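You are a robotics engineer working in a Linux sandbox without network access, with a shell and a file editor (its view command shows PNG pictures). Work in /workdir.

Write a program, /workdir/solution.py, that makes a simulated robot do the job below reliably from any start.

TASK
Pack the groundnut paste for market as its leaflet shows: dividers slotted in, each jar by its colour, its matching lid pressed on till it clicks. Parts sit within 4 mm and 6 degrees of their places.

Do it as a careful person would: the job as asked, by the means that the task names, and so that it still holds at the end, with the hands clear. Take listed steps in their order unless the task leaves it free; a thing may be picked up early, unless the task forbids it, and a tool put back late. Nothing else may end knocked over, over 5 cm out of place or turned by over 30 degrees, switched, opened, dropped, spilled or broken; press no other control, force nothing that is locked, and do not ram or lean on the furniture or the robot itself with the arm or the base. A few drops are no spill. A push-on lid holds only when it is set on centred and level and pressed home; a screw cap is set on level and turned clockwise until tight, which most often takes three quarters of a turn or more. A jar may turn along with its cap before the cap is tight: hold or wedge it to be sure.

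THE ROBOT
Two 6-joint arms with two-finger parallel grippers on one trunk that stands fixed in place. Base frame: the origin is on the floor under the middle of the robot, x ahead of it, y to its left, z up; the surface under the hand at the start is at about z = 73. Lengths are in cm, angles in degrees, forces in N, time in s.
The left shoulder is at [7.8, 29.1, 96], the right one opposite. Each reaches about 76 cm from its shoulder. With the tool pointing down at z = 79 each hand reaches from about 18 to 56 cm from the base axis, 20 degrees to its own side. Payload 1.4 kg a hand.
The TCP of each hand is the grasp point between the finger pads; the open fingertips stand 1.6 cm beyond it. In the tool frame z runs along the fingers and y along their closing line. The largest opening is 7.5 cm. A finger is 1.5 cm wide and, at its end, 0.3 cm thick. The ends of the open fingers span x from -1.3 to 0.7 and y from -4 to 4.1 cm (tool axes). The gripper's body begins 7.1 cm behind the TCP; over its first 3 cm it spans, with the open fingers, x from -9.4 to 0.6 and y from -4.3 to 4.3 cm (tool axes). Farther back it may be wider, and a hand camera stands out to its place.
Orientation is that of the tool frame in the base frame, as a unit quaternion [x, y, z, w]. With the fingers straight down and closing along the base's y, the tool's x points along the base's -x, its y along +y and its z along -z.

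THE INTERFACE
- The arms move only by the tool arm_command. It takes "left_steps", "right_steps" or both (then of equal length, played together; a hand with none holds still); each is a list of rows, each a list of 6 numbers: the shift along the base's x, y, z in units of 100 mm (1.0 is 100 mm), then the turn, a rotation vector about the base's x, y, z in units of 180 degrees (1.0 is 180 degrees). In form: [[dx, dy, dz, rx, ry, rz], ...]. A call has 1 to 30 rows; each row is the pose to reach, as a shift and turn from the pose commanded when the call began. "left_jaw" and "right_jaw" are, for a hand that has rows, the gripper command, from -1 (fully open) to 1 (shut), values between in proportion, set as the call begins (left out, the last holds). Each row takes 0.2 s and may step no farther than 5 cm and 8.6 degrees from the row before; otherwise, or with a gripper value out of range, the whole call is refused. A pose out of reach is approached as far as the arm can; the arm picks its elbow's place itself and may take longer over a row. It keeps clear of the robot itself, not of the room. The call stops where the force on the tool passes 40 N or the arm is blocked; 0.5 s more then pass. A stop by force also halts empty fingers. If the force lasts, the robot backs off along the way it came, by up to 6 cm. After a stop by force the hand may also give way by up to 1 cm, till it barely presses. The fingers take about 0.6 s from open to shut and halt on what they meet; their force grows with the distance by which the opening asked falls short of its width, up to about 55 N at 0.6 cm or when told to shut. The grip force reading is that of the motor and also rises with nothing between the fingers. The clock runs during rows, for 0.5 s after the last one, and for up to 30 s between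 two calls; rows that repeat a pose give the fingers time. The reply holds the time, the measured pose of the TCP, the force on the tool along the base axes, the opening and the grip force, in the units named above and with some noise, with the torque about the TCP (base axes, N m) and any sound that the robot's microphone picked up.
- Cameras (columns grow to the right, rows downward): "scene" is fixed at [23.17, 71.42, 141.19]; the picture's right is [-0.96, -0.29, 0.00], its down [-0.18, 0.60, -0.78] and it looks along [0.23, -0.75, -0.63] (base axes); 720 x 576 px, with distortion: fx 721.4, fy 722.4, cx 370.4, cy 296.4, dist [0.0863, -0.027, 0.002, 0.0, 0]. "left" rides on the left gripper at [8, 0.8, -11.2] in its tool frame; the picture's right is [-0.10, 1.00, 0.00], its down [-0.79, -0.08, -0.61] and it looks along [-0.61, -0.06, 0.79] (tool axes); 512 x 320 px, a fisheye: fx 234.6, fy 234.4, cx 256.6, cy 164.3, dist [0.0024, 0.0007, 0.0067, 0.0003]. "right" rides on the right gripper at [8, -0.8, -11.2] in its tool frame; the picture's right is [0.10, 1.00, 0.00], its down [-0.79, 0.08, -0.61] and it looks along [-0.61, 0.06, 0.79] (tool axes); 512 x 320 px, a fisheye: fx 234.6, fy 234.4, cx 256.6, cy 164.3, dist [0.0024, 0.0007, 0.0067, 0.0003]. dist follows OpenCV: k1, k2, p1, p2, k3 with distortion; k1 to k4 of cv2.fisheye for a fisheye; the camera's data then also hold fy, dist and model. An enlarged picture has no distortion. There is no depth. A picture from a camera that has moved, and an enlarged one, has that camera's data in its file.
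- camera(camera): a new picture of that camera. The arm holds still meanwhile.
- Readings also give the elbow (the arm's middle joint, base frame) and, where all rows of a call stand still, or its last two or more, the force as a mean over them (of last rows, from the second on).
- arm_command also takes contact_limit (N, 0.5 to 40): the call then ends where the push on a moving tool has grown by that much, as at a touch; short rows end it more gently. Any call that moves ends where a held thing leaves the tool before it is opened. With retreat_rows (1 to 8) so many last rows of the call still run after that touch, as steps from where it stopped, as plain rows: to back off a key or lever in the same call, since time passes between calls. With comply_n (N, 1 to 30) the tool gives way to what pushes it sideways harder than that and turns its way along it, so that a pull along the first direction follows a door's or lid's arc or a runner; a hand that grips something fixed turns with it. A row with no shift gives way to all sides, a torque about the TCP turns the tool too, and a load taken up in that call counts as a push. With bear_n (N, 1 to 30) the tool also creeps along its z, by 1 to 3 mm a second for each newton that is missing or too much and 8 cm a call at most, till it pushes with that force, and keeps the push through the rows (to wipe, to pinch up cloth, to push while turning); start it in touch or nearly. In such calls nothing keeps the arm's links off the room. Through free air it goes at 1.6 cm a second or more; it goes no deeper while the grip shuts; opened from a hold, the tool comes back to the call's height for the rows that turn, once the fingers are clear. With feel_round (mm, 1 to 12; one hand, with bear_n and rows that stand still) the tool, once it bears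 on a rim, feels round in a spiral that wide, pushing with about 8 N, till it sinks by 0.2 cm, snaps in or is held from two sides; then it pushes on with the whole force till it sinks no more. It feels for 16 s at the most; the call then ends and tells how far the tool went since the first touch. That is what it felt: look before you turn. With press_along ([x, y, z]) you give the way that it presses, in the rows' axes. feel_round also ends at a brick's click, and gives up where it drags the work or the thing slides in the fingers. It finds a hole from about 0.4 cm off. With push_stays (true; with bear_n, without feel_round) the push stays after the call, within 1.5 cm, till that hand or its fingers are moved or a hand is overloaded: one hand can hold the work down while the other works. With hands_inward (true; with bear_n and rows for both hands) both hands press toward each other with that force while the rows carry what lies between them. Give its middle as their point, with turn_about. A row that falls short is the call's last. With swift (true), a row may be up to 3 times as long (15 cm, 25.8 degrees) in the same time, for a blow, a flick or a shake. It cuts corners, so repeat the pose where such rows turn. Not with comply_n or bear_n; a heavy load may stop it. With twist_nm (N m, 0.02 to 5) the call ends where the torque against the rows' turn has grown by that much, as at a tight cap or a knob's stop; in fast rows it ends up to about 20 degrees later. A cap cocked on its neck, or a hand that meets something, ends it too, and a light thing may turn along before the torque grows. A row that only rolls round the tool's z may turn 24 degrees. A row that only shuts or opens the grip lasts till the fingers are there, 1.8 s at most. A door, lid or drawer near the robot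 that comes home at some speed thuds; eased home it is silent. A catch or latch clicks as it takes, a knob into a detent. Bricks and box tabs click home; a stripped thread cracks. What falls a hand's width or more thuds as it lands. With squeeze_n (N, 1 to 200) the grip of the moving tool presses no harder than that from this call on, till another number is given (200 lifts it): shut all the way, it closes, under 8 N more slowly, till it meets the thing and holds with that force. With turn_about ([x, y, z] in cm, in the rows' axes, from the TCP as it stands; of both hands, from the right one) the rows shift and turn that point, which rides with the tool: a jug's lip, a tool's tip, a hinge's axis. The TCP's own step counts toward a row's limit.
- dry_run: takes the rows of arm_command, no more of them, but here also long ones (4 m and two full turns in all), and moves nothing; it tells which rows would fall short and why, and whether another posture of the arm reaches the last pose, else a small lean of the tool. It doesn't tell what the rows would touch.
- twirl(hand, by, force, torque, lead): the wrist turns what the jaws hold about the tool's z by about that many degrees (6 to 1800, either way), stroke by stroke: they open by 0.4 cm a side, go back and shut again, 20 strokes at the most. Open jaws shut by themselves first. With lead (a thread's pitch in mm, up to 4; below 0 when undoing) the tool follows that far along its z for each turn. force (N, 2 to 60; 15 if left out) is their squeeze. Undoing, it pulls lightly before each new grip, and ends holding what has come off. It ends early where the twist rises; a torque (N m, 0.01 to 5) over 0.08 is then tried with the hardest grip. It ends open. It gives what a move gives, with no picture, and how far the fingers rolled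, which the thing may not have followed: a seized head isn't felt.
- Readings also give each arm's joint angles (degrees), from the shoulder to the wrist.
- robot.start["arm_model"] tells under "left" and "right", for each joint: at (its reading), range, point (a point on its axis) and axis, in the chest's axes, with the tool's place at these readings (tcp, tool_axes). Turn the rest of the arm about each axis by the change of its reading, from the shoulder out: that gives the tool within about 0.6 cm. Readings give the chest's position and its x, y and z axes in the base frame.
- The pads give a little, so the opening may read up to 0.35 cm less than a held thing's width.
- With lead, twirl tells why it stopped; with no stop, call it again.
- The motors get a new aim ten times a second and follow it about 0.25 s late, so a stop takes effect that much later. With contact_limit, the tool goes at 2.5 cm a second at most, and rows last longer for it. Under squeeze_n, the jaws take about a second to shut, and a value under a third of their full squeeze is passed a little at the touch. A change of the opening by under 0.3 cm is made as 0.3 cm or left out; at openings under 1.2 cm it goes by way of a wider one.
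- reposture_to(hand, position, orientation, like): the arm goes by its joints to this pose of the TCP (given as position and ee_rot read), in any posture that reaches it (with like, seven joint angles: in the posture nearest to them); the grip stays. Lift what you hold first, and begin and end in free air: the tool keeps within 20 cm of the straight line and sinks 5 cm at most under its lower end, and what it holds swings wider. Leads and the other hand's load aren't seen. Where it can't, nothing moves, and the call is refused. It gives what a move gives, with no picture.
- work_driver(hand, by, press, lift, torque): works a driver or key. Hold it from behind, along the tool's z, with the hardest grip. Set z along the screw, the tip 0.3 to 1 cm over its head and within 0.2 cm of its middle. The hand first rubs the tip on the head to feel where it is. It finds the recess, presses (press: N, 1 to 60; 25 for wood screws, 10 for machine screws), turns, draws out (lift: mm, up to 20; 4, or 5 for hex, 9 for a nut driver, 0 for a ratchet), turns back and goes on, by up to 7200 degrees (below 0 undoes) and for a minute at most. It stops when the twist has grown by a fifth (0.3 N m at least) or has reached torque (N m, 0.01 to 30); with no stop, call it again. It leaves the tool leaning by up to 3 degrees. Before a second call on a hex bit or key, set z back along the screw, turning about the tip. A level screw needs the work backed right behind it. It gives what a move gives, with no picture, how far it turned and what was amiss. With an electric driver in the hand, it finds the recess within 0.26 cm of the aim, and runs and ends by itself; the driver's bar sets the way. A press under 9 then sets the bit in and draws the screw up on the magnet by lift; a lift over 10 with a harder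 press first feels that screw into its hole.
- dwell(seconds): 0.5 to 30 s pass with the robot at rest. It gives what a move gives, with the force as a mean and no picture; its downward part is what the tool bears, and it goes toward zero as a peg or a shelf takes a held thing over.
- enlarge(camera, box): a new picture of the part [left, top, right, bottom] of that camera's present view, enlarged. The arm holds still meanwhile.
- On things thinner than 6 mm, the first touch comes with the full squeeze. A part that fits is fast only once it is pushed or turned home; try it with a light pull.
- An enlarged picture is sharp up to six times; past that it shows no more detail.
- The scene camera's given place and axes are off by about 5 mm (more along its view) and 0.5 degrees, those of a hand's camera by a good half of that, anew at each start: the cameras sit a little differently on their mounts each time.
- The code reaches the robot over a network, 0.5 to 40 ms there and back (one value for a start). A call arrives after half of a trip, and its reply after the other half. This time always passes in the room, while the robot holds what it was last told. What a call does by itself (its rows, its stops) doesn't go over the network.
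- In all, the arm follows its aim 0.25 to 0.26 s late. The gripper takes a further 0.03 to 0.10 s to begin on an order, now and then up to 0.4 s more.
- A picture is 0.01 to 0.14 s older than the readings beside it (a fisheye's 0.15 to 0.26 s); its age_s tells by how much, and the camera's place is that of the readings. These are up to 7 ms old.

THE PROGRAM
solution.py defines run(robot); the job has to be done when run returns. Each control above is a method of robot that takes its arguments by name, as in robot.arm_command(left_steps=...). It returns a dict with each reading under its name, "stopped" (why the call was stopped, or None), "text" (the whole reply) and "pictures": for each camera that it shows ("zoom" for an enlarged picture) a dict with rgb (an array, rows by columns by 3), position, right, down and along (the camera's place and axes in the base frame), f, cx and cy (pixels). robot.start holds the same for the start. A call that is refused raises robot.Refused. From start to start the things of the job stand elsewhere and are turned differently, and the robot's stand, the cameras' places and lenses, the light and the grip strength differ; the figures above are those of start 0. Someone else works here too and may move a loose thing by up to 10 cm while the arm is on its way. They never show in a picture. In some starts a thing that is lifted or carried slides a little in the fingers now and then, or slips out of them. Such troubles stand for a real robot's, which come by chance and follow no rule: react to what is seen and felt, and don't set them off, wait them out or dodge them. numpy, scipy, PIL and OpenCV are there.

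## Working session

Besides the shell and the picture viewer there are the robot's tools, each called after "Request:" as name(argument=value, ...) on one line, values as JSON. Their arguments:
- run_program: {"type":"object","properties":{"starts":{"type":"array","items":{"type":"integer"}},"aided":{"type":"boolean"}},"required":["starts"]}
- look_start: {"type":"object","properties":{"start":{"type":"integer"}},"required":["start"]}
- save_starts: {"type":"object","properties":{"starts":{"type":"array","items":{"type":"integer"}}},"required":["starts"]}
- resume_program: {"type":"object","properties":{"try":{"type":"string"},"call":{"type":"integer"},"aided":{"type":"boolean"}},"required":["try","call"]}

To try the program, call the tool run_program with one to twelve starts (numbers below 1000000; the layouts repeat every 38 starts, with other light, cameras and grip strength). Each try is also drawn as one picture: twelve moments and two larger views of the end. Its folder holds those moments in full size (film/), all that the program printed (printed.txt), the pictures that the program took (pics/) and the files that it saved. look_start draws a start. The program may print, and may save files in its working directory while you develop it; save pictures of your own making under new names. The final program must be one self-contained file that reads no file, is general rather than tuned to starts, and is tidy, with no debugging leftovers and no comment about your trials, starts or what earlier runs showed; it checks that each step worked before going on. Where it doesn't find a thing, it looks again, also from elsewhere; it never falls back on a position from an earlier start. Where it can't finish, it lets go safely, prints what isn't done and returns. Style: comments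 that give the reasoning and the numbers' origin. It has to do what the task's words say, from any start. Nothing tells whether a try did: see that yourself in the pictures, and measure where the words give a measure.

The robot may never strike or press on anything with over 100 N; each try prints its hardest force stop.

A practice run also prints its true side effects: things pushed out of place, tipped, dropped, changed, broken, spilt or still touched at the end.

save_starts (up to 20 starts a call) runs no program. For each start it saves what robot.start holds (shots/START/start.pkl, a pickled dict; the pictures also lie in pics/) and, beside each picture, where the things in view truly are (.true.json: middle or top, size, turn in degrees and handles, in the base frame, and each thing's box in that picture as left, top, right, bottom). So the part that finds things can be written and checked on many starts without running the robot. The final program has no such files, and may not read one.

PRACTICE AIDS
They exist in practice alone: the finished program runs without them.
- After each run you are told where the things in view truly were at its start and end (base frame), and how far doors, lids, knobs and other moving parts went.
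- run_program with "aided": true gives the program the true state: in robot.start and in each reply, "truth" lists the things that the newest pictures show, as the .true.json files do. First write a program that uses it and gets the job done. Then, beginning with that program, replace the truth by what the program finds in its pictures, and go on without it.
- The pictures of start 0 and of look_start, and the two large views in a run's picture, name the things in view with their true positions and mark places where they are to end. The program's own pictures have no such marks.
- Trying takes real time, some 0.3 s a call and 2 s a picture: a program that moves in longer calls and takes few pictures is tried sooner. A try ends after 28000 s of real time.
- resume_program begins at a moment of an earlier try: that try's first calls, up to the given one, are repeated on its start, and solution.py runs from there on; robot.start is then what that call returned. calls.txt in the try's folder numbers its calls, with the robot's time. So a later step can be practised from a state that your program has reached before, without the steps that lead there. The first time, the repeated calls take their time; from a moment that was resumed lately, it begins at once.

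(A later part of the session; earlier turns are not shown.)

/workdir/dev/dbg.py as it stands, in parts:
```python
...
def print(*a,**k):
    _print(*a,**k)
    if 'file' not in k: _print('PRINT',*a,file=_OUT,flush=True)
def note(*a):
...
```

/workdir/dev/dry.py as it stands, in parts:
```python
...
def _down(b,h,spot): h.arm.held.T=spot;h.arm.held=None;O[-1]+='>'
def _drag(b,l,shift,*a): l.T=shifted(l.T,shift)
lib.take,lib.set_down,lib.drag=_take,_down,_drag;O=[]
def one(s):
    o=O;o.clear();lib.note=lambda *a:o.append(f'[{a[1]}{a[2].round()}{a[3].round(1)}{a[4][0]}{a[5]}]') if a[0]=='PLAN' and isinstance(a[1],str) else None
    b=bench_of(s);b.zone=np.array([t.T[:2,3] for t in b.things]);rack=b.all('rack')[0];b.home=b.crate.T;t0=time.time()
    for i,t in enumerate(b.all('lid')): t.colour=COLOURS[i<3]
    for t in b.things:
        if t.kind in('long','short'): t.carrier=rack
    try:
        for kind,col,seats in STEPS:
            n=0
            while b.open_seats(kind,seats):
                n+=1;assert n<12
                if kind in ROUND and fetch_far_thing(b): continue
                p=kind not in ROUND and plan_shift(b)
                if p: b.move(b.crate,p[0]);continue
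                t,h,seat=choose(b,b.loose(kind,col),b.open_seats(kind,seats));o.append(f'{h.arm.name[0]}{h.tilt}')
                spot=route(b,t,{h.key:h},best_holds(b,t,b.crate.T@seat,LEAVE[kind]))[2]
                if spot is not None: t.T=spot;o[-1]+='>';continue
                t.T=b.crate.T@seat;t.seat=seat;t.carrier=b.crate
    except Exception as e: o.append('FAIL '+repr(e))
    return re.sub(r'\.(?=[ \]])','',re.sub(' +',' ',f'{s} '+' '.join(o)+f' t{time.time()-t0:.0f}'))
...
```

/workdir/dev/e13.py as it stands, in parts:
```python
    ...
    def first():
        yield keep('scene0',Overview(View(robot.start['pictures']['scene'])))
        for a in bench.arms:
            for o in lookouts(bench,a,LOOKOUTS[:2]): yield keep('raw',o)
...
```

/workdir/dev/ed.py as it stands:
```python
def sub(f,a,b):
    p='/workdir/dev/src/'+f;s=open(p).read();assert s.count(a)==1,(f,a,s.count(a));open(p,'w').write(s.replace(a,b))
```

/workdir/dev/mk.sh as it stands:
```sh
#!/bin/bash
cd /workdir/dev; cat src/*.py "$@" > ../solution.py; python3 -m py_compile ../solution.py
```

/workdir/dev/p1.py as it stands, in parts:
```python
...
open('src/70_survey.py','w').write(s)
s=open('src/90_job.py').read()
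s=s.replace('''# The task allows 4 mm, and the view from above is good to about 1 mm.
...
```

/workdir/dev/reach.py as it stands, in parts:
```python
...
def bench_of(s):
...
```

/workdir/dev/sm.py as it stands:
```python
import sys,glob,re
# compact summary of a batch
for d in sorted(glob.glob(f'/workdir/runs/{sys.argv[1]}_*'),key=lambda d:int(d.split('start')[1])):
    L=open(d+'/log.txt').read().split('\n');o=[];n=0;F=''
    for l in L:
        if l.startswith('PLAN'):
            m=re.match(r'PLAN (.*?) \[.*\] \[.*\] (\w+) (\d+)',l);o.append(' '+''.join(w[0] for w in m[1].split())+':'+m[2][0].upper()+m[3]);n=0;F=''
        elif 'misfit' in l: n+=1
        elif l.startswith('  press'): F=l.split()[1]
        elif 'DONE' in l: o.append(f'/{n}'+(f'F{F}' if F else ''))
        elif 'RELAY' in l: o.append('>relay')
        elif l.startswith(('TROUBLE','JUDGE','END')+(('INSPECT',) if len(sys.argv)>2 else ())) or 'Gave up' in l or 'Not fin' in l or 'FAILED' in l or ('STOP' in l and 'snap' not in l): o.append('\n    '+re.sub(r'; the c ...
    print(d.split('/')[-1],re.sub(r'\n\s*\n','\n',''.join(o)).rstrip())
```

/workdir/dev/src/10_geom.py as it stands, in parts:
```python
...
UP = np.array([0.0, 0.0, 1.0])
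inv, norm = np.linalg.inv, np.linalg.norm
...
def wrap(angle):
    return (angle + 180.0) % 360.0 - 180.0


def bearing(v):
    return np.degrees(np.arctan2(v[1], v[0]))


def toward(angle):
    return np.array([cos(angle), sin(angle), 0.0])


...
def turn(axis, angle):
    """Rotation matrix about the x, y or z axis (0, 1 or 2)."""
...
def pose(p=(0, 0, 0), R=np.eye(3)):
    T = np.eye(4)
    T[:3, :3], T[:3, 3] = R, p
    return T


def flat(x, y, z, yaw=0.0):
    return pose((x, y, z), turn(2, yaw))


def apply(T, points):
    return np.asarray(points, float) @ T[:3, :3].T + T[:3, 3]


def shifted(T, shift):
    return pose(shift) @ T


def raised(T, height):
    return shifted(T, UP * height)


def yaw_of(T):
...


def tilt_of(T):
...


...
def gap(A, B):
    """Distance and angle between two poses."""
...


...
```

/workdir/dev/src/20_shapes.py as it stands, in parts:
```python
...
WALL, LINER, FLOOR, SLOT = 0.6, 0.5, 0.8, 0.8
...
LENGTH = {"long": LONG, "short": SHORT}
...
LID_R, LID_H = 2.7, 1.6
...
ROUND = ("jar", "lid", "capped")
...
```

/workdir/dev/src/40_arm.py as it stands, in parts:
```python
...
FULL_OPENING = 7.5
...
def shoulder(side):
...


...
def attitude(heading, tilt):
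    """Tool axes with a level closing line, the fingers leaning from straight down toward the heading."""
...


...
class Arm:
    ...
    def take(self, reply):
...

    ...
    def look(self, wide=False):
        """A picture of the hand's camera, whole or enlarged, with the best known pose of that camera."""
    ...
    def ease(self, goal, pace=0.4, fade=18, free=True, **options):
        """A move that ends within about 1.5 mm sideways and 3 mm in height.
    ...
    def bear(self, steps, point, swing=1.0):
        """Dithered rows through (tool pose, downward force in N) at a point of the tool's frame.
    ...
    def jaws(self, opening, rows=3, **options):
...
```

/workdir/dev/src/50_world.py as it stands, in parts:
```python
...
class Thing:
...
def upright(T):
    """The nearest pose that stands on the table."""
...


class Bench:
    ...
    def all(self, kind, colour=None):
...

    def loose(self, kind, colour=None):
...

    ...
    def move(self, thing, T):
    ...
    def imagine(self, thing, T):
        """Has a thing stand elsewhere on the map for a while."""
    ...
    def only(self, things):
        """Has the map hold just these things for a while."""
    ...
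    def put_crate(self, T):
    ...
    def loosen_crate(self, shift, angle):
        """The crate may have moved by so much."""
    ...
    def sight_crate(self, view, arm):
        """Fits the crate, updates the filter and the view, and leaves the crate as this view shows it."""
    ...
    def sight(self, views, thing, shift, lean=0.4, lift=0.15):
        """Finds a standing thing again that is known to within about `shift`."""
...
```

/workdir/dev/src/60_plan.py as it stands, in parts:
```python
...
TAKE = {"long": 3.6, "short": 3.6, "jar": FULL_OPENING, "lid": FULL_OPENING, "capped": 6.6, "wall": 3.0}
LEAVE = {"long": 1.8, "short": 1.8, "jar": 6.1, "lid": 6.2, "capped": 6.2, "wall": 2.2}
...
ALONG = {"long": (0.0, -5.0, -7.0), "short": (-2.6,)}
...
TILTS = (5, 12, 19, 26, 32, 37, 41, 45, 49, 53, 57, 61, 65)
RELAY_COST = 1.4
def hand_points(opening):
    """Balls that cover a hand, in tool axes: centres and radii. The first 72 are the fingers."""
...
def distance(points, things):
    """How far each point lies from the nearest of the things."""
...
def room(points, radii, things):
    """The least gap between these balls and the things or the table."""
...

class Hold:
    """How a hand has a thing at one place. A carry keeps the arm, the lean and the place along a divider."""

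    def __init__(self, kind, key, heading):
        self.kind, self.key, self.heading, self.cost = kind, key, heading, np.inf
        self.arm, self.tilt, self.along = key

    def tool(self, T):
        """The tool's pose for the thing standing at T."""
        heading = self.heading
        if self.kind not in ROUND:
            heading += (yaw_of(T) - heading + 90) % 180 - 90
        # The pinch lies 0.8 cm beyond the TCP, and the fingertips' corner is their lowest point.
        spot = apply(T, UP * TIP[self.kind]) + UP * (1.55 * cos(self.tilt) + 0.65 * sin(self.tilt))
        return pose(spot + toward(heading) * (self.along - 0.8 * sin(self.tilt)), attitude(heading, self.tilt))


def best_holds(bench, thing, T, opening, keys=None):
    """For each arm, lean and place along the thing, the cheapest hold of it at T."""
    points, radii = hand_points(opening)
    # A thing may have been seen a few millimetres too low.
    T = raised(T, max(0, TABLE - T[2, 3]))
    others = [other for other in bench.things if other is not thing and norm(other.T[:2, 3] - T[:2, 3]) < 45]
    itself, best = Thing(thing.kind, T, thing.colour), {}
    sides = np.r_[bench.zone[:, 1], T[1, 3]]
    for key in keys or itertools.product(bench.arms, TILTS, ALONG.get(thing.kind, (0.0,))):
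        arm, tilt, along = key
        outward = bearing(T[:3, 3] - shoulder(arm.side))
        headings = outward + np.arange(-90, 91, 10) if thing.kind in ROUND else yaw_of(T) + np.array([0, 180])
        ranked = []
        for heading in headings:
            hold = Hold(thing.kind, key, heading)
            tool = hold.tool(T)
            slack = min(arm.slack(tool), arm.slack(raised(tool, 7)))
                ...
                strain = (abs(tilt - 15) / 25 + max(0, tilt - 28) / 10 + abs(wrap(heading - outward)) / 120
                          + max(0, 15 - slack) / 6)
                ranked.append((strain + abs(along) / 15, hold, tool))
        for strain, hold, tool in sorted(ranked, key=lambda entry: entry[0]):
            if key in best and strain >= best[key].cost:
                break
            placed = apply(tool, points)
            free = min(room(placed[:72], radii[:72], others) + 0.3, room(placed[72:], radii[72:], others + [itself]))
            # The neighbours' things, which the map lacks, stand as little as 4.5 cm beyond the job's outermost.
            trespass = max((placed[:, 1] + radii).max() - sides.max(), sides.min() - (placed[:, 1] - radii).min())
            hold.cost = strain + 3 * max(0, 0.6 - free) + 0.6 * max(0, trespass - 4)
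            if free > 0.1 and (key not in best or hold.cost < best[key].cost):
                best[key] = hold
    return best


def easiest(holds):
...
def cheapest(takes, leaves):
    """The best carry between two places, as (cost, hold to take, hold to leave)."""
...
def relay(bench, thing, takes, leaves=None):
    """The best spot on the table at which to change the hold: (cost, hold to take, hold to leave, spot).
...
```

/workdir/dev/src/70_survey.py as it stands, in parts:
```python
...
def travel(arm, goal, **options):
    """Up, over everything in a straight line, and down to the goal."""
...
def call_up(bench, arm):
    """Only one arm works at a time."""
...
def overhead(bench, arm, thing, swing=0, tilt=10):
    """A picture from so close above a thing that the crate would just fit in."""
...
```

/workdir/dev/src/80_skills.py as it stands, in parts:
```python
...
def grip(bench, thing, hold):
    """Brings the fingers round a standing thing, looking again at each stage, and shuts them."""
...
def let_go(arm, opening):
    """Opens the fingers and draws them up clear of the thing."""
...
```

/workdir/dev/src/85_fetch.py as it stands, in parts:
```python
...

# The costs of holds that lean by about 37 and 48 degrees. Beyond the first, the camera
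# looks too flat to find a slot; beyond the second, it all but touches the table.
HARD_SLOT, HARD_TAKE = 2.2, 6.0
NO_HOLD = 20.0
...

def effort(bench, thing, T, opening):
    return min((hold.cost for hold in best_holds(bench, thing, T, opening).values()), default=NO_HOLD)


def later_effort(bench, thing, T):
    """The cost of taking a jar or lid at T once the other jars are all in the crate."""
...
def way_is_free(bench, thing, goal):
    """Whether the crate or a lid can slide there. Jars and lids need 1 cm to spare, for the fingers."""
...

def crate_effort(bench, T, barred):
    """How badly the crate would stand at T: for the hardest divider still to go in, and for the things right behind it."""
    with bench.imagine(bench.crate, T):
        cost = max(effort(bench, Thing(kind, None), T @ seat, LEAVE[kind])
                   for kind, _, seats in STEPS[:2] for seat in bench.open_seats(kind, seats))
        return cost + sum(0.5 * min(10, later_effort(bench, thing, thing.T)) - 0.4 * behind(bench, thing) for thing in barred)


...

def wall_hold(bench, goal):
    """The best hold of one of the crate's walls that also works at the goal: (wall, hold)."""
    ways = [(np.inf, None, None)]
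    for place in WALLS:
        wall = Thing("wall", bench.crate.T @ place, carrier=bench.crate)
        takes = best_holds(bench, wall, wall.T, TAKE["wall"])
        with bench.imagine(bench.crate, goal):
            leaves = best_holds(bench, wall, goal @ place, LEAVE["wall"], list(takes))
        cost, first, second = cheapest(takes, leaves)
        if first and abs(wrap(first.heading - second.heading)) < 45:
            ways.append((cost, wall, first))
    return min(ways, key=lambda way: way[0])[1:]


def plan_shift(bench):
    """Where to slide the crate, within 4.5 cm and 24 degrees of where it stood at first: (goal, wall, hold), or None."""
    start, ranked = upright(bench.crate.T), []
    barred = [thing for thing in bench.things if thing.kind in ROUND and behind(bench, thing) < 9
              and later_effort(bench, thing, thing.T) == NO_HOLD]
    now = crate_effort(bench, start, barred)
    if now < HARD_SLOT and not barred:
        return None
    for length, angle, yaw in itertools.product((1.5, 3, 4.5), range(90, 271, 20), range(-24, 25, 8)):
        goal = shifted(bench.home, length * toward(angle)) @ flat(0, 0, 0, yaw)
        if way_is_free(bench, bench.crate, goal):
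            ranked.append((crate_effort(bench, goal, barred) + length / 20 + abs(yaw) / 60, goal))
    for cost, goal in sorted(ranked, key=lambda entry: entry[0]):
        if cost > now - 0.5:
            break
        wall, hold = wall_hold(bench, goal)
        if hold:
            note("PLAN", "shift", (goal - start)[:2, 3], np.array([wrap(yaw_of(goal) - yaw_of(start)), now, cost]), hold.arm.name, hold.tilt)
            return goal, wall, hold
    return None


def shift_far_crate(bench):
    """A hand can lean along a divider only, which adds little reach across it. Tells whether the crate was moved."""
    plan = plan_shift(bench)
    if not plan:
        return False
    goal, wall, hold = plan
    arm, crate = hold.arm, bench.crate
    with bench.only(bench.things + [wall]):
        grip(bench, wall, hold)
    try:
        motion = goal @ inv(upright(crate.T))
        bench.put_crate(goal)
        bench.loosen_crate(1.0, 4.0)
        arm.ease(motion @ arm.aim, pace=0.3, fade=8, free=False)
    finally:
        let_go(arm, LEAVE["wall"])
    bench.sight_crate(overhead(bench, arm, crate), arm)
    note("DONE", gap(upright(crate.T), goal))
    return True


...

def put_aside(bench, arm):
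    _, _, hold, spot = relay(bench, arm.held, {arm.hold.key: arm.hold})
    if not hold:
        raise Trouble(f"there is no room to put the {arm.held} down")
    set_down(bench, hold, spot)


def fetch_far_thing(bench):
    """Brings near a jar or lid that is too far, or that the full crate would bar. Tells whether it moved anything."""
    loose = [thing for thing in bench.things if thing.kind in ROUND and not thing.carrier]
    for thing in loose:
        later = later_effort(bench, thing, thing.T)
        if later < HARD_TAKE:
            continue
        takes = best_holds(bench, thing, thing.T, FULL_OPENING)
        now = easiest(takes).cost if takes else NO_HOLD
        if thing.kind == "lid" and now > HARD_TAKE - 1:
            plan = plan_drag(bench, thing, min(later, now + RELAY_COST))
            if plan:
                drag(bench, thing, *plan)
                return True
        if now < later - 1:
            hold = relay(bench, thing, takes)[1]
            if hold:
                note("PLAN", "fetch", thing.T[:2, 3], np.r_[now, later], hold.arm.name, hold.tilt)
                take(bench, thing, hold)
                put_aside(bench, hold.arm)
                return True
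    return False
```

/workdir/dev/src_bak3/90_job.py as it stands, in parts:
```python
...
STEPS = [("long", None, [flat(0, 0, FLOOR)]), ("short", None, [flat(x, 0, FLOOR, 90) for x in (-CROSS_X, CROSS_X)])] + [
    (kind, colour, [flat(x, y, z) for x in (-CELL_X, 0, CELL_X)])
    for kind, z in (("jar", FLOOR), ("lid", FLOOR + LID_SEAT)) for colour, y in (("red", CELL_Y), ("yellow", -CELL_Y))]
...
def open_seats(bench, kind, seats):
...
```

View /workdir/runs/032_start24/film.png

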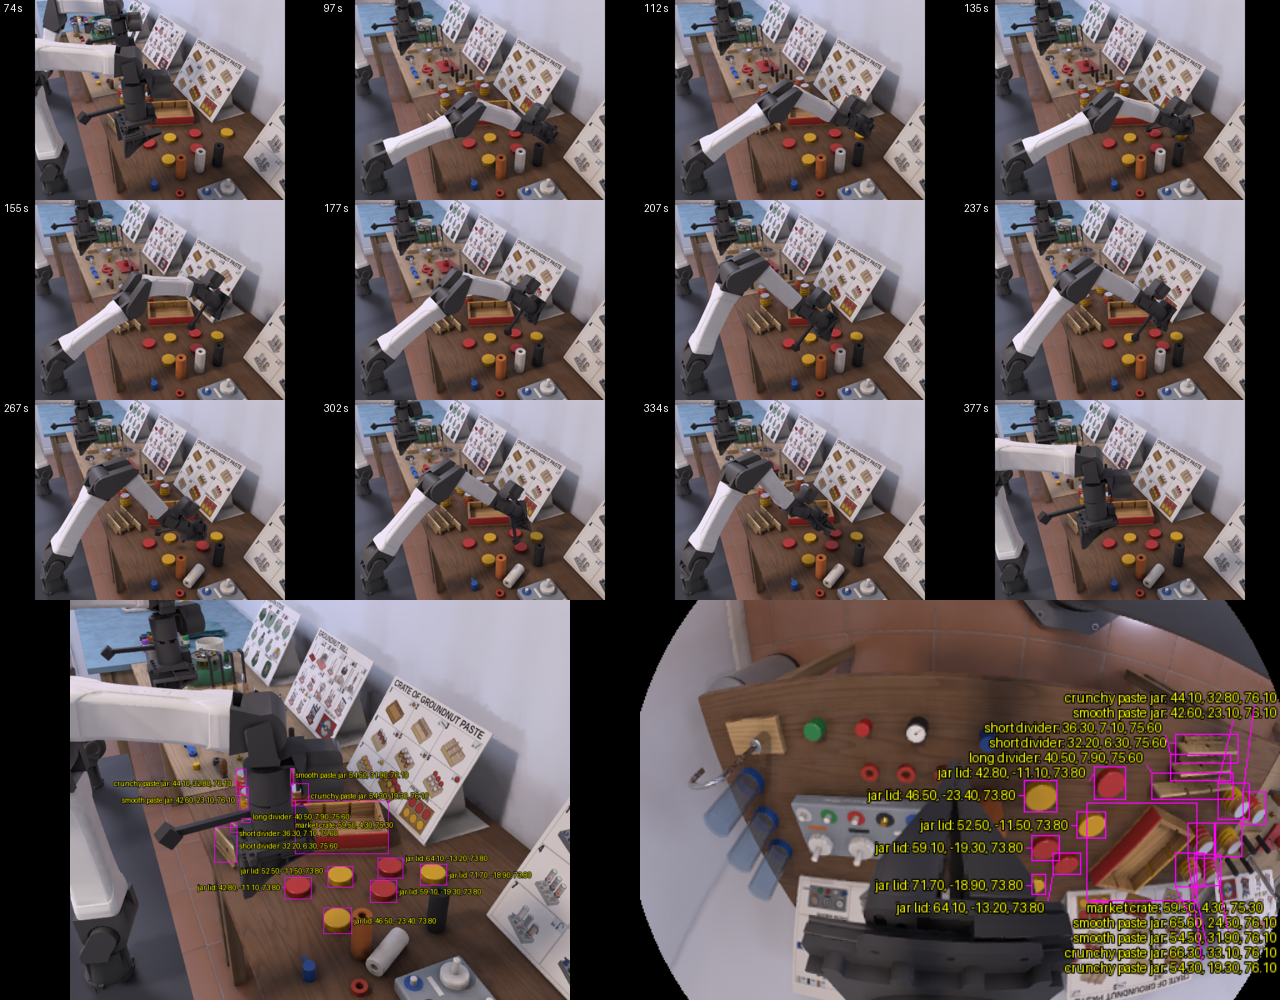

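```bash
cd /workdir/dev; cp -r src src_bak4; cat > t_ed.py <<'E'
from ed import sub
sub('60_plan.py','''class Hold:
''','''def trespass(bench, points, radii, y):
    """How far these balls stand out sideways beyond where the job's things are, and a thing at y.

    The neighbours' things, which the map lacks, stand as little as 4.5 cm beyond the outermost.
    """
    sides = np.r_[bench.zone[:, 1], y]
    return max(0, (points[:, 1] + radii).max() - sides.max() - 4, sides.min() - 4 - (points[:, 1] - radii).min())


class Hold:
''')
sub('60_plan.py','''    sides = np.r_[bench.zone[:, 1], T[1, 3]]
    for key''','''    for key''')
sub('60_plan.py','''            # The neighbours' things, which the map lacks, stand as little as 4.5 cm beyond the job's outermost.
            trespass = max((placed[:, 1] + radii).max() - sides.max(), sides.min() - (placed[:, 1] - radii).min())
            hold.cost = strain + 3 * max(0, 0.6 - free) + 0.6 * max(0, trespass - 4)
''','''            hold.cost = strain + 3 * max(0, 0.6 - free) + 0.6 * trespass(bench, placed, radii, T[1, 3])
''')
s=open('src/85_fetch.py').read()
a=s.index('def crate_effort');b=s.index('def wall_hold')
s=s[:a]+s[b:]
a=s.index('def plan_shift');b=s.index('def put_aside')
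s=s[:a]+'''def crate_goals(bench):
    """Where the crate can slide to, within 4.5 cm and 24 degrees of where it stood at first: (cost, goal)."""
    for length, angle, yaw in itertools.product((1.5, 3, 4.5), range(90, 271, 20), range(-24, 25, 8)):
        goal = shifted(bench.home, length * toward(angle)) @ flat(0, 0, 0, yaw)
        if way_is_free(bench, bench.crate, goal):
            yield length / 20 + abs(yaw) / 60, goal


def shift_crate(bench, goals):
    """Slides the crate by a wall to the first of these goals that a hand can bring it to. Tells whether there was one."""
    for goal in goals:
        wall, hold = wall_hold(bench, goal)
        if hold:
            break
    else:
        return False
    arm, crate = hold.arm, bench.crate
    note("PLAN", "shift", (goal - crate.T)[:2, 3], np.array([wrap(yaw_of(goal) - yaw_of(crate.T))]), hold.arm.name, hold.tilt)
    with bench.only(bench.things + [wall]):
        grip(bench, wall, hold)
    try:
        motion = goal @ inv(upright(crate.T))
        bench.put_crate(goal)
        bench.loosen_crate(1.0, 4.0)
        arm.ease(motion @ arm.aim, pace=0.3, fade=8, free=False)
    finally:
        let_go(arm, LEAVE["wall"])
    bench.sight_crate(overhead(bench, arm, crate), arm)
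    note("DONE", gap(upright(crate.T), goal))
    return True


def fetch_far_crate(bench):
    """A hand can lean along a divider only, which adds little reach across it. Tells whether the crate was moved."""
    def hardest(T):
        with bench.imagine(bench.crate, T):
            return max(effort(bench, Thing(kind, None), T @ seat, LEAVE[kind])
                       for kind, _, seats in STEPS[:2] for seat in bench.open_seats(kind, seats))

    now = hardest(upright(bench.crate.T))
    if now < HARD_SLOT:
        return False
    ranked = sorted(((cost + hardest(goal), goal) for cost, goal in crate_goals(bench)), key=lambda entry: entry[0])
    note("hardest", now, [round(cost, 1) for cost, _ in ranked[:3]])
    return shift_crate(bench, [goal for cost, goal in ranked if cost < now - 0.5])


def touch(bench, lid, shift):
    """The best way to lay shut fingertips on a lid all along its way: (cost, arm, tool pose, fingertip).

    Rolled on its side the hand can lie much flatter, as its camera is then clear
    of the table; and a finger's flat end draws a lid along, where its corner slips.
    """
    points, radii = hand_points(0)
    others, best = [other for other in bench.things if other is not lid], (np.inf, None, None, None)
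    top = upright(lid.T)[:3, 3] + LID_H * UP
    # More than 1 cm short of its middle, the lid would tip over its edge.
    for arm, tilt, roll, swing, short in itertools.product(
            bench.arms, (34, 40, 46, 51, 56, 60, 64), (-87, 87), (0, -15, 15, -30, 30), (0, 0.5, 1.0)):
        outward = bearing(top - shoulder(arm.side))
        R = attitude(outward + swing, tilt) @ turn(2, roll)
        tip = points[(points[:72] @ R[2]).argmin()]
        tool = pose(top - short * toward(outward) - R @ tip, R)
        slack = min(arm.slack(tool), arm.slack(shifted(tool, shift)))
        cost = tilt / 20 + abs(swing) / 60 + short + max(0, 10 - slack) / 6
        if slack > 0 and cost < best[0]:
            way = [apply(tool, points) + t * shift for t in np.linspace(0, 1, 6)]
            free = min(room(placed, radii, others) for placed in way)
            cost += 2 * max(0, 1.2 - free) + max(trespass(bench, placed, radii, top[1]) for placed in way)
            if free > 0.4 and cost < best[0]:
                best = cost, arm, tool, tip
    return best


def plan_drag(bench, lid):
    """How to drag a lid to where it can be taken: (shift, arm, tool pose, fingertip), or None."""
    ranked, best = [], (np.inf, None)
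    for length, angle in itertools.product((4, 7, 10, 13), range(80, 281, 20)):
        goal = shifted(lid.T, length * toward(angle))
        if way_is_free(bench, lid, goal):
            cost = min(later_effort(bench, lid, goal), effort(bench, lid, goal, FULL_OPENING) + RELAY_COST)
            ranked.append((cost + length / 10, length * toward(angle)))
    for cost, shift in sorted(ranked, key=lambda entry: entry[0]):
        if cost > min(FLAT_TAKE, best[0] - 2):
            break
        strain, *way = touch(bench, lid, shift)
        best = min(best, (cost + strain, (shift, *way)), key=lambda entry: entry[0])
    return best[1]


def drag(bench, lid, shift, arm, tool, tip):
    """Shut fingertips reach 5 cm farther than a grasp, and draw along what they press on."""
    note("PLAN", "drag", lid.T[:2, 3], shift[:2], arm.name, round(180 - tilt_of(tool)))
    call_up(bench, arm)
    travel(arm, raised(tool, 7), opening=FULL_OPENING)
    mapped = lid.T
    bench.sight([arm.look()], lid, 1.0)
    tool, start = shifted(tool, (lid.T - mapped)[:3, 3] * [1, 1, 0] - 0.3 * UP), lid.T
    arm.jaws(0, rows=7, squeeze_n=20)
    arm.ease(raised(tool, 1.5), fade=12)
    arm.ease(tool, pace=0.15, fade=4, free=False)
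    # Without dither, which would let the fingers walk over the lid.
    arm.bear([(tool, force) for force in np.linspace(0, 5, 6)]
             + [(shifted(tool, t * shift), 5) for t in np.linspace(0, 1, round(norm(shift) / 0.4))], tip, swing=0)
    arm.ease(raised(arm.tool, 7), fade=4, free=False)
    arm.jaws(FULL_OPENING)
    lid.T = shifted(start, shift)
    bench.sight([arm.look()], lid, 1.0)
    note("DONE", lid.T[:2, 3])


'''+s[b:]
a=s.index('def fetch_far_thing')
s=s[:a]+'''def carry_aside(bench, thing, hold):
    note("PLAN", "fetch", thing.T[:2, 3], np.r_[hold.cost], hold.arm.name, hold.tilt)
    take(bench, thing, hold)
    put_aside(bench, hold.arm)


def way_to_fetch(bench, thing, later):
    """A move that makes a thing easier to take than the cost `later`, as a function and its arguments; or None."""
    takes = best_holds(bench, thing, thing.T, FULL_OPENING)
    now = easiest(takes).cost if takes else NO_HOLD
    plan = thing.kind == "lid" and now > FLAT_TAKE and plan_drag(bench, thing)
    if plan:
        return drag, plan
    hold = now < later - 1 and relay(bench, thing, takes)[1]
    return (carry_aside, (hold,)) if hold else None


def ways_made(bench, thing):
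    """Places for the crate that would let a hand by to a thing behind it, the farthest from that thing first."""
    def space(goal):
        return distance(thing.T[None, :3, 3] - 4 * toward(0) + UP, [Thing("crate", goal)])[0]

    for _, goal in sorted(crate_goals(bench), key=lambda entry: entry[0] - space(entry[1]))[:12]:
        with bench.imagine(bench.crate, goal):
            works = way_to_fetch(bench, thing, NO_HOLD) or later_effort(bench, thing, thing.T) < NO_HOLD
        if works:
            yield goal


def fetch_far_thing(bench):
    """Brings near a jar or lid that is too far, or that the full crate would bar. Tells whether it moved anything."""
    barred = []
    for thing in [thing for thing in bench.things if thing.kind in ROUND and not thing.carrier]:
        later = later_effort(bench, thing, thing.T)
        way = later > HARD_TAKE and way_to_fetch(bench, thing, later)
        if way:
            way[0](bench, thing, *way[1])
            return True
        if later == NO_HOLD and distance(thing.T[None, :3, 3] + UP, [bench.crate])[0] < 14:
            barred.append(thing)
    return any(shift_crate(bench, ways_made(bench, thing)) for thing in barred)
'''
s=s.replace('''# The costs of holds that lean by about 37 and 48 degrees. Beyond the first, the camera
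# looks too flat to find a slot; beyond the second, it all but touches the table.
HARD_SLOT, HARD_TAKE = 2.2, 6.0''','''# The costs of holds that lean by about 37, 48 and 53 degrees. Beyond the first, the camera looks too flat
# to find a slot; beyond the second, to judge a grasp well; at the third it all but touches the table.
HARD_SLOT, HARD_TAKE, FLAT_TAKE = 2.2, 6.0, 8.0''')
open('src/85_fetch.py','w').write(s)
sub('90_job.py','shift_far_crate','fetch_far_crate')
E
python3 t_ed.py; ./mk.sh dbg.py; cat lib.py | head -20; cat > t_ed.py <<'E'
s=open('dry.py').read()
s=s.replace("def _drag(b,l,shift,*a): l.T=shifted(l.T,shift)","""def _drag(b,l,shift,arm,tool,tip): O.append(f'[drag{l.T[:2,3].round()}{shift[:2].round()}{arm.name[0]}{180-tilt_of(tool):.0f}]');l.T=shifted(l.T,shift)
def _shift(b,goals):
    for g in goals:
        w,h=wall_hold(b,g)
        if h: O.append(f'[shift{(g-b.home)[:2,3].round()}{wrap(yaw_of(g)-yaw_of(b.home)):.0f}{h.arm.name[0]}{h.tilt}]');b.move(b.crate,g);return True
    return False
lib.shift_crate=_shift""")
s=s.replace("""                p=kind not in ROUND and plan_shift(b)
                if p: b.move(b.crate,p[0]);continue
""","""                if kind not in ROUND and fetch_far_crate(b): continue
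""")
open('dry.py','w').write(s)
E
python3 t_ed.py; timeout 560 python3 dry.py 26 9 13 18 24 25 31 33 15
```

```text
import glob,os,sys
from util import *
for _f in sorted(glob.glob('/workdir/dev/src/*.py')): exec(compile(open(_f).read(),_f,'exec'),globals())
np.set_printoptions(precision=2,suppress=True,linewidth=170)
def overlay(view,bodies,others=(),k=1.0,im=None,col=None):
    if im is None:
        im=np.clip(view.rgb[:,:,::-1],0,255).astype('uint8').copy()
        if k!=1: im=cv2.resize(im,None,fx=k,fy=k,interpolation=cv2.INTER_CUBIC)
    o=Outline(view,bodies,others)
    if len(o.points):
        px,n,l,_=o.linearise(np.eye(4),np.zeros(3))
        for p,nn,ll,c in zip(px,n,l,o.coloured):
            t=np.array([-nn[1],nn[0]])*min(ll*.2,3);a=((p-t+.5)*k-.5)*16;b=((p+t+.5)*k-.5)*16
            cv2.line(im,tuple(a.astype(int)),tuple(b.astype(int)),col or((0,255,0) if c else (255,255,0)),1,16,4)
    return im
def tool_of(r,h): return pose(r[h+'_position'],Rotation.from_quat(r[h+'_ee_rot']).as_matrix())
def true_pose(t): return flat(t['centre'][0],t['centre'][1],t['foot_top_z'][0],t['yaw'])
26 [shift[-1 -1]16l19] FAIL Trouble('no hold of the long divider reaches its place') t5
9 [shift[-3 2]8l12] r41 r26 l12 l57> r32 l32 l26 l41 l19 l19 r32 r37 l26 r19 r26 r53> l12 t25
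13 l19 l26 l12 [fetch[70 8][5.7]l49]> l37 l32 l26 l37 l19 l19 r37 r53 l26 r26 r32 r49> l12 t18
18 l19 l19 l12 [drag[ 75 -24][-9 3]r51] [fetch[68 -2][6.1]r49]> l32 l26 l26 l19 l53> r26 l19 r32 r19> l26 l26 r26 r32 l19 t36
24 [shift[-3 -2]-24l19] l19 r32 r26 [drag[ 77 -18][-7 0]r51] l12> r32 l32 l19 r49 l32 l19 r37 l26 r26 r49 r12> l37 l19 t41
25 [shift[-4 2]24r12] r12 l32 l26 l41 r32 l32 l49 l26 r19 r41 r26 r12 r19> l32 r26 r12 t35
31 [shift[-4 1]0l12] l19 l12 l12 [drag[70 2][ -7 -11]r51] l32 l19 l26 l37 l12 l19 r32 r19> l26 l19 r19 r26 r41 t33
33 [shift[-4 2]8l19] l19 l26 l12 [drag[ 77 -16][-4 1]r51] l37 l32 l26 l41 l19 l19 r45 l32 r12> l26 r32 l19 r53> l19 t30
15 [shift[-4 -2]-24l19] l19 r32 r19 l12> l37> r32 r26 l26 l12> r41 l37 l26 r32 r26 r19 r45 r37 r32 t37
```

```bash
cd /workdir/dev; cat > t6.py <<'E'
from reach import *
import sys
b=bench_of(int(sys.argv[1]));b.zone=np.array([t.T[:2,3] for t in b.things]);b.home=b.crate.T;rack=b.all('rack')[0]
for t in b.things:
    if t.kind in('long','short'): t.carrier=rack
print(b.crate.T[:2,3],yaw_of(b.crate.T),[(t.kind,t.T[:2,3].round().tolist()) for t in b.things])
L=b.all('long')[0];takes=best_holds(b,L,L.T,3.6);print({(k[0].name[0],k[1],k[2]):round(h.cost,1) for k,h in takes.items()})
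R=[]
for length,angle,yaw in itertools.product((1.5,3,4.5,6,7.5),range(110,251,20),range(-32,33,8)):
    g=shifted(b.home,length*toward(angle))@flat(0,0,0,yaw)
    blk=''
    for o in b.things:
        if o is not b.crate:
            with b.only([b.crate,o]):
                if not way_is_free(b,b.crate,g): blk+=o.kind[:2]
    if len(blk)>4 or 'sh' in blk: continue
    with b.only([b.crate]),b.imagine(b.crate,g):
        lv=best_holds(b,L,g@flat(0,0,FLOOR),1.8);c,f,s=cheapest(takes,lv)
    if f: R.append((round(s.cost,1),round(c,1),length,angle,yaw,blk,f.arm.name,f.tilt,f.along))
R.sort()
for blk in sorted({r[5] for r in R}):
    for r in [r for r in R if r[5]==blk and r[2]<5 and abs(r[4])<25][:2]+[r for r in R if r[5]==blk][:1]: print(r)
E
python3 t6.py 26 | sed 's/np.float64//g'
```

```text
[61.5  6.5] -90.0 [('crate', [62.0, 6.0]), ('long', [48.0, 6.0]), ('short', [40.0, 7.0]), ('short', [44.0, 6.0]), ('jar', [76.0, 12.0]), ('jar', [57.0, 30.0]), ('jar', [41.0, 23.0]), ('jar', [71.0, 28.0]), ('jar', [60.0, 22.0]), ('jar', [40.0, 33.0]), ('lid', [71.0, -20.0]), ('lid', [63.0, -12.0]), ('lid', [45.0, -24.0]), ('lid', [75.0, -3.0]), ('lid', [57.0, -24.0]), ('lid', [50.0, -10.0]), ('rack', [44.0, 6.0])]
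{('l', 5, 0.0): (1.1), ('l', 5, -5.0): (1.3), ('l', 5, -7.0): (1.4), ('l', 12, 0.0): (0.7), ('l', 12, -5.0): (1.0), ('l', 12, -7.0): (1.1), ('l', 19, 0.0): (0.7), ('l', 19, -5.0): (1.1), ('l', 19, -7.0): (1.2), ('l', 26, 0.0): (1.0), ('l', 26, -5.0): (1.3), ('l', 26, -7.0): (1.5), ('l', 32, 0.0): (1.6), ('l', 32, -5.0): (2.0), ('l', 32, -7.0): (2.1), ('l', 37, 0.0): (2.3), ('l', 37, -5.0): (2.7), ('l', 37, -7.0): (2.8), ('l', 41, 0.0): (2.9), ('l', 41, -5.0): (3.2), ('l', 41, -7.0): (3.4), ('l', 45, 0.0): (3.5), ('l', 45, -5.0): (3.8), ('l', 45, -7.0): (3.9), ('l', 49, 0.0): (4.0), ('l', 49, -5.0): (4.4), ('l', 49, -7.0): (4.5), ('l', 53, 0.0): (4.6), ('l', 53, -5.0): (4.9), ('l', 53, -7.0): (5.0), ('l', 57, 0.0): (5.3), ('l', 57, -5.0): (5.5), ('l', 57, -7.0): (5.6), ('l', 61, 0.0): (7.1), ('l', 61, -5.0): (7.5), ('l', 61, -7.0): (7.6), ('r', 12, -5.0): (2.5), ('r', 12, -7.0): (0.9), ('r', 19, -5.0): (0.9), ('r', 19, -7.0): (1.0), ('r', 26, 0.0): (0.8), ('r', 26, -5.0): (1.1), ('r', 26, -7.0): (1.3), ('r', 32, 0.0): (1.4), ('r', 32, -5.0): (1.8), ('r', 32, -7.0): (1.9), ('r', 37, 0.0): (2.1), ('r', 37, -5.0): (2.5), ('r', 37, -7.0): (2.6), ('r', 41, 0.0): (2.7), ('r', 41, -5.0): (3.0), ('r', 41, -7.0): (3.2), ('r', 45, 0.0): (3.3), ('r', 45, -5.0): (3.6), ('r', 45, -7.0): (3.7), ('r', 49, 0.0): (3.8), ('r', 49, -5.0): (4.2), ('r', 49, -7.0): (4.3), ('r', 53, 0.0): (4.4), ('r', 53, -5.0): (4.7), ('r', 53, -7.0): (4.8), ('r', 57, -5.0): (5.3), ('r', 57, -7.0): (5.4), ('r', 61, -5.0): (7.3), ('r', 61, -7.0): (7.4)}
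((2.0), (4.1), 1.5, 210, 16, '', 'left', 32, -7.0)
((2.0), (4.1), 1.5, 230, 16, '', 'left', 32, -7.0)
((2.0), (4.1), 1.5, 210, 16, '', 'left', 32, -7.0)
((1.4), (2.8), 4.5, 110, 16, 'ja', 'left', 26, -7.0)
((2.0), (4.1), 1.5, 110, 16, 'ja', 'left', 32, -7.0)
((1.0), (2.2), 6, 110, 24, 'ja', 'left', 19, -7.0)
((2.5), (5.1), 1.5, 150, -24, 'jara', 'right', 37, -7.0)
((3.0), (5.6), 1.5, 130, -24, 'jara', 'right', 37, -7.0)
((2.5), (5.1), 1.5, 150, -24, 'jara', 'right', 37, -7.0)
((1.8), (3.7), 3, 230, -24, 'li', 'right', 32, -7.0)
((1.8), (3.7), 4.5, 250, -24, 'li', 'right', 32, -7.0)
((1.6), (2.9), 4.5, 250, -32, 'li', 'right', 26, -7.0)
((3.4), (6.5), 4.5, 230, -8, 'lili', 'right', 41, -7.0)
((3.9), (7.2), 4.5, 250, 8, 'lili', 'left', 41, -7.0)
((1.0), (2.1), 7.5, 250, -32, 'lili', 'right', 26, -5.0)
((1.6), (3.1), 1.5, 250, 24, 'lira', 'left', 26, -7.0)
((2.0), (4.1), 4.5, 250, 16, 'lira', 'left', 32, -7.0)
((1.6), (3.1), 1.5, 250, 24, 'lira', 'left', 26, -7.0)
((2.1), (4.2), 3, 190, 8, 'lo', 'left', 32, -7.0)
((2.2), (3.7), 1.5, 170, 16, 'lo', 'left', 26, -7.0)
((2.1), (4.2), 3, 190, 8, 'lo', 'left', 32, -7.0)
((1.0), (2.0), 4.5, 130, 24, 'loja', 'left', 19, -5.0)
((1.1), (2.3), 3, 130, 24, 'loja', 'left', 19, -7.0)
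((0.8), (1.8), 7.5, 110, 32, 'loja', 'left', 26, 0.0)
((1.0), (2.1), 4.5, 210, 24, 'lora', 'left', 19, -7.0)
((1.0), (2.2), 4.5, 190, 16, 'lora', 'left', 19, -7.0)
((0.8), (1.8), 4.5, 210, 32, 'lora', 'left', 19, -5.0)
((2.6), (5.2), 3, 190, -16, 'ra', 'right', 37, -7.0)
((2.7), (5.3), 3, 170, -16, 'ra', 'right', 37, -7.0)
((2.6), (5.2), 3, 190, -16, 'ra', 'right', 37, -7.0)
```

```bash
cd /workdir/dev; cat > t_ed.py <<'E'
from ed import sub
sub('85_fetch.py','''def effort(bench, thing, T, opening):
    return min((hold.cost for hold in best_holds(bench, thing, T, opening).values()), default=NO_HOLD)
''','''def effort(bench, thing, T, opening, keys=None):
    return min((hold.cost for hold in best_holds(bench, thing, T, opening, keys).values()), default=NO_HOLD)
''')
sub('85_fetch.py','''    def hardest(T):
        with bench.imagine(bench.crate, T):
            return max(effort(bench, Thing(kind, None), T @ seat, LEAVE[kind])
''','''    takes = {thing.kind: list(best_holds(bench, thing, thing.T, TAKE[thing.kind])) for thing in bench.things
             if thing.kind in LENGTH and thing.seat is None}

    def hardest(T):
        with bench.imagine(bench.crate, T):
            return max(effort(bench, Thing(kind, None), T @ seat, LEAVE[kind], takes[kind])
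''')
E
python3 t_ed.py; timeout 560 python3 dry.py 26; python3 sm.py 030 | grep -A12 start26
```

```text
26 [shift[-1 -1]16l19] [shift[-1 -0]-24l26] [shift[-1 -1]16r32] [shift[-1 -0]-24l26] [shift[-1 -1]16r32] [shift[-1 -0]-24l26] [shift[-1 -1]16r32] [shift[-1 -0]-24l26] [shift[-1 -1]16r32] [shift[-1 -0]-24l26] [shift[-1 -1]16r32] FAIL AssertionError() t36
030_start26  s:L26/0 ld:R45
    TROUBLE the long divider needs another hold <genexpr> 2115 advance 2082 take 1554 grip 1521 call 84
    ld:R53
    TROUBLE the crate is not where it was deliver 2041 slot_in 1732 look 1634 sight_crate 1028 call 137
    TROUBLE the crate is not where it was deliver 2041 slot_in 1732 look 1634 sight_crate 1028 call 180
    TROUBLE the crate is not where it was deliver 2041 slot_in 1732 look 1634 sight_crate 1028 call 221
   /23 sd:L26/6 sd:L26/6 d:R56
    SOUND/STOP  stopped in row 15 right hand: the arm was blocked 710.2 call 353
    TROUBLE the right arm was stopped: stopped in row 15 right hand: the arm was blocked drag 1956 bear 901 _p 2201 play 852 call 353
    d:R51
    SOUND/STOP  stopped in row 7 right hand: the arm was blocked hand on something outside 743.9 call 362
    TROUBLE the right arm was stopped: stopped in row 7 right hand: the arm was blocked hand on something outside drag 1956 bear 901 _p 2201 play 852 call 362
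    rj:L32/5 rj:L37/6 rj:L49
```

```bash
cd /workdir/dev; cat > t_ed.py <<'E'
from ed import sub
sub('85_fetch.py','''def effort(bench, thing, T, opening, keys=None):
    return min((hold.cost for hold in best_holds(bench, thing, T, opening, keys).values()), default=NO_HOLD)
''','''def effort(bench, thing, T, opening, keys=None):
    return min((hold.cost for hold in best_holds(bench, thing, T, opening, keys).values()), default=NO_HOLD)


def slot_effort(bench, T):
    """The cost of the hardest divider still to go in, were the crate at T."""
    costs = []
    with bench.imagine(bench.crate, T):
        for kind, _, seats in STEPS[:2]:
            for divider, seat in zip(bench.loose(kind), bench.open_seats(kind, seats)):
                takes = best_holds(bench, divider, divider.T, TAKE[kind])
                costs.append(effort(bench, divider, T @ seat, LEAVE[kind], list(takes)))
    return max(costs)
''')
s=open('src/85_fetch.py').read()
a=s.index('    takes = {thing.kind: list');b=s.index('    now = hardest')
s=(s[:a]+s[b:]).replace('hardest(upright','slot_effort(bench, upright').replace('hardest(goal)','slot_effort(bench, goal)')
open('src/85_fetch.py','w').write(s)
sub('60_plan.py','''    for key in keys or itertools.product(bench.arms, TILTS, ALONG.get(thing.kind, (0.0,))):''','''    for key in itertools.product(bench.arms, TILTS, ALONG.get(thing.kind, (0.0,))) if keys is None else keys:''')
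E
python3 t_ed.py; timeout 560 python3 dry.py 26 25
```

```text
26 [shift[-1 -0]-16l26] r41 l26 l26 [drag[75 -3][-5 -9]r56] [shift[-3 -1]8l26] l41 l37 l32 l65> l32 l26 l19 r49 r12> l37 l32 r32 r12> r45 l19 t46
25 [shift[-4 2]24r12] r12 l32 l26 l41 r32 l32 l49 l26 r19 r41 r26 r12 r19> l32 r26 r12 t50
```

```bash
cd /workdir/dev; ./mk.sh dbg.py
```

```text
(no output)
```

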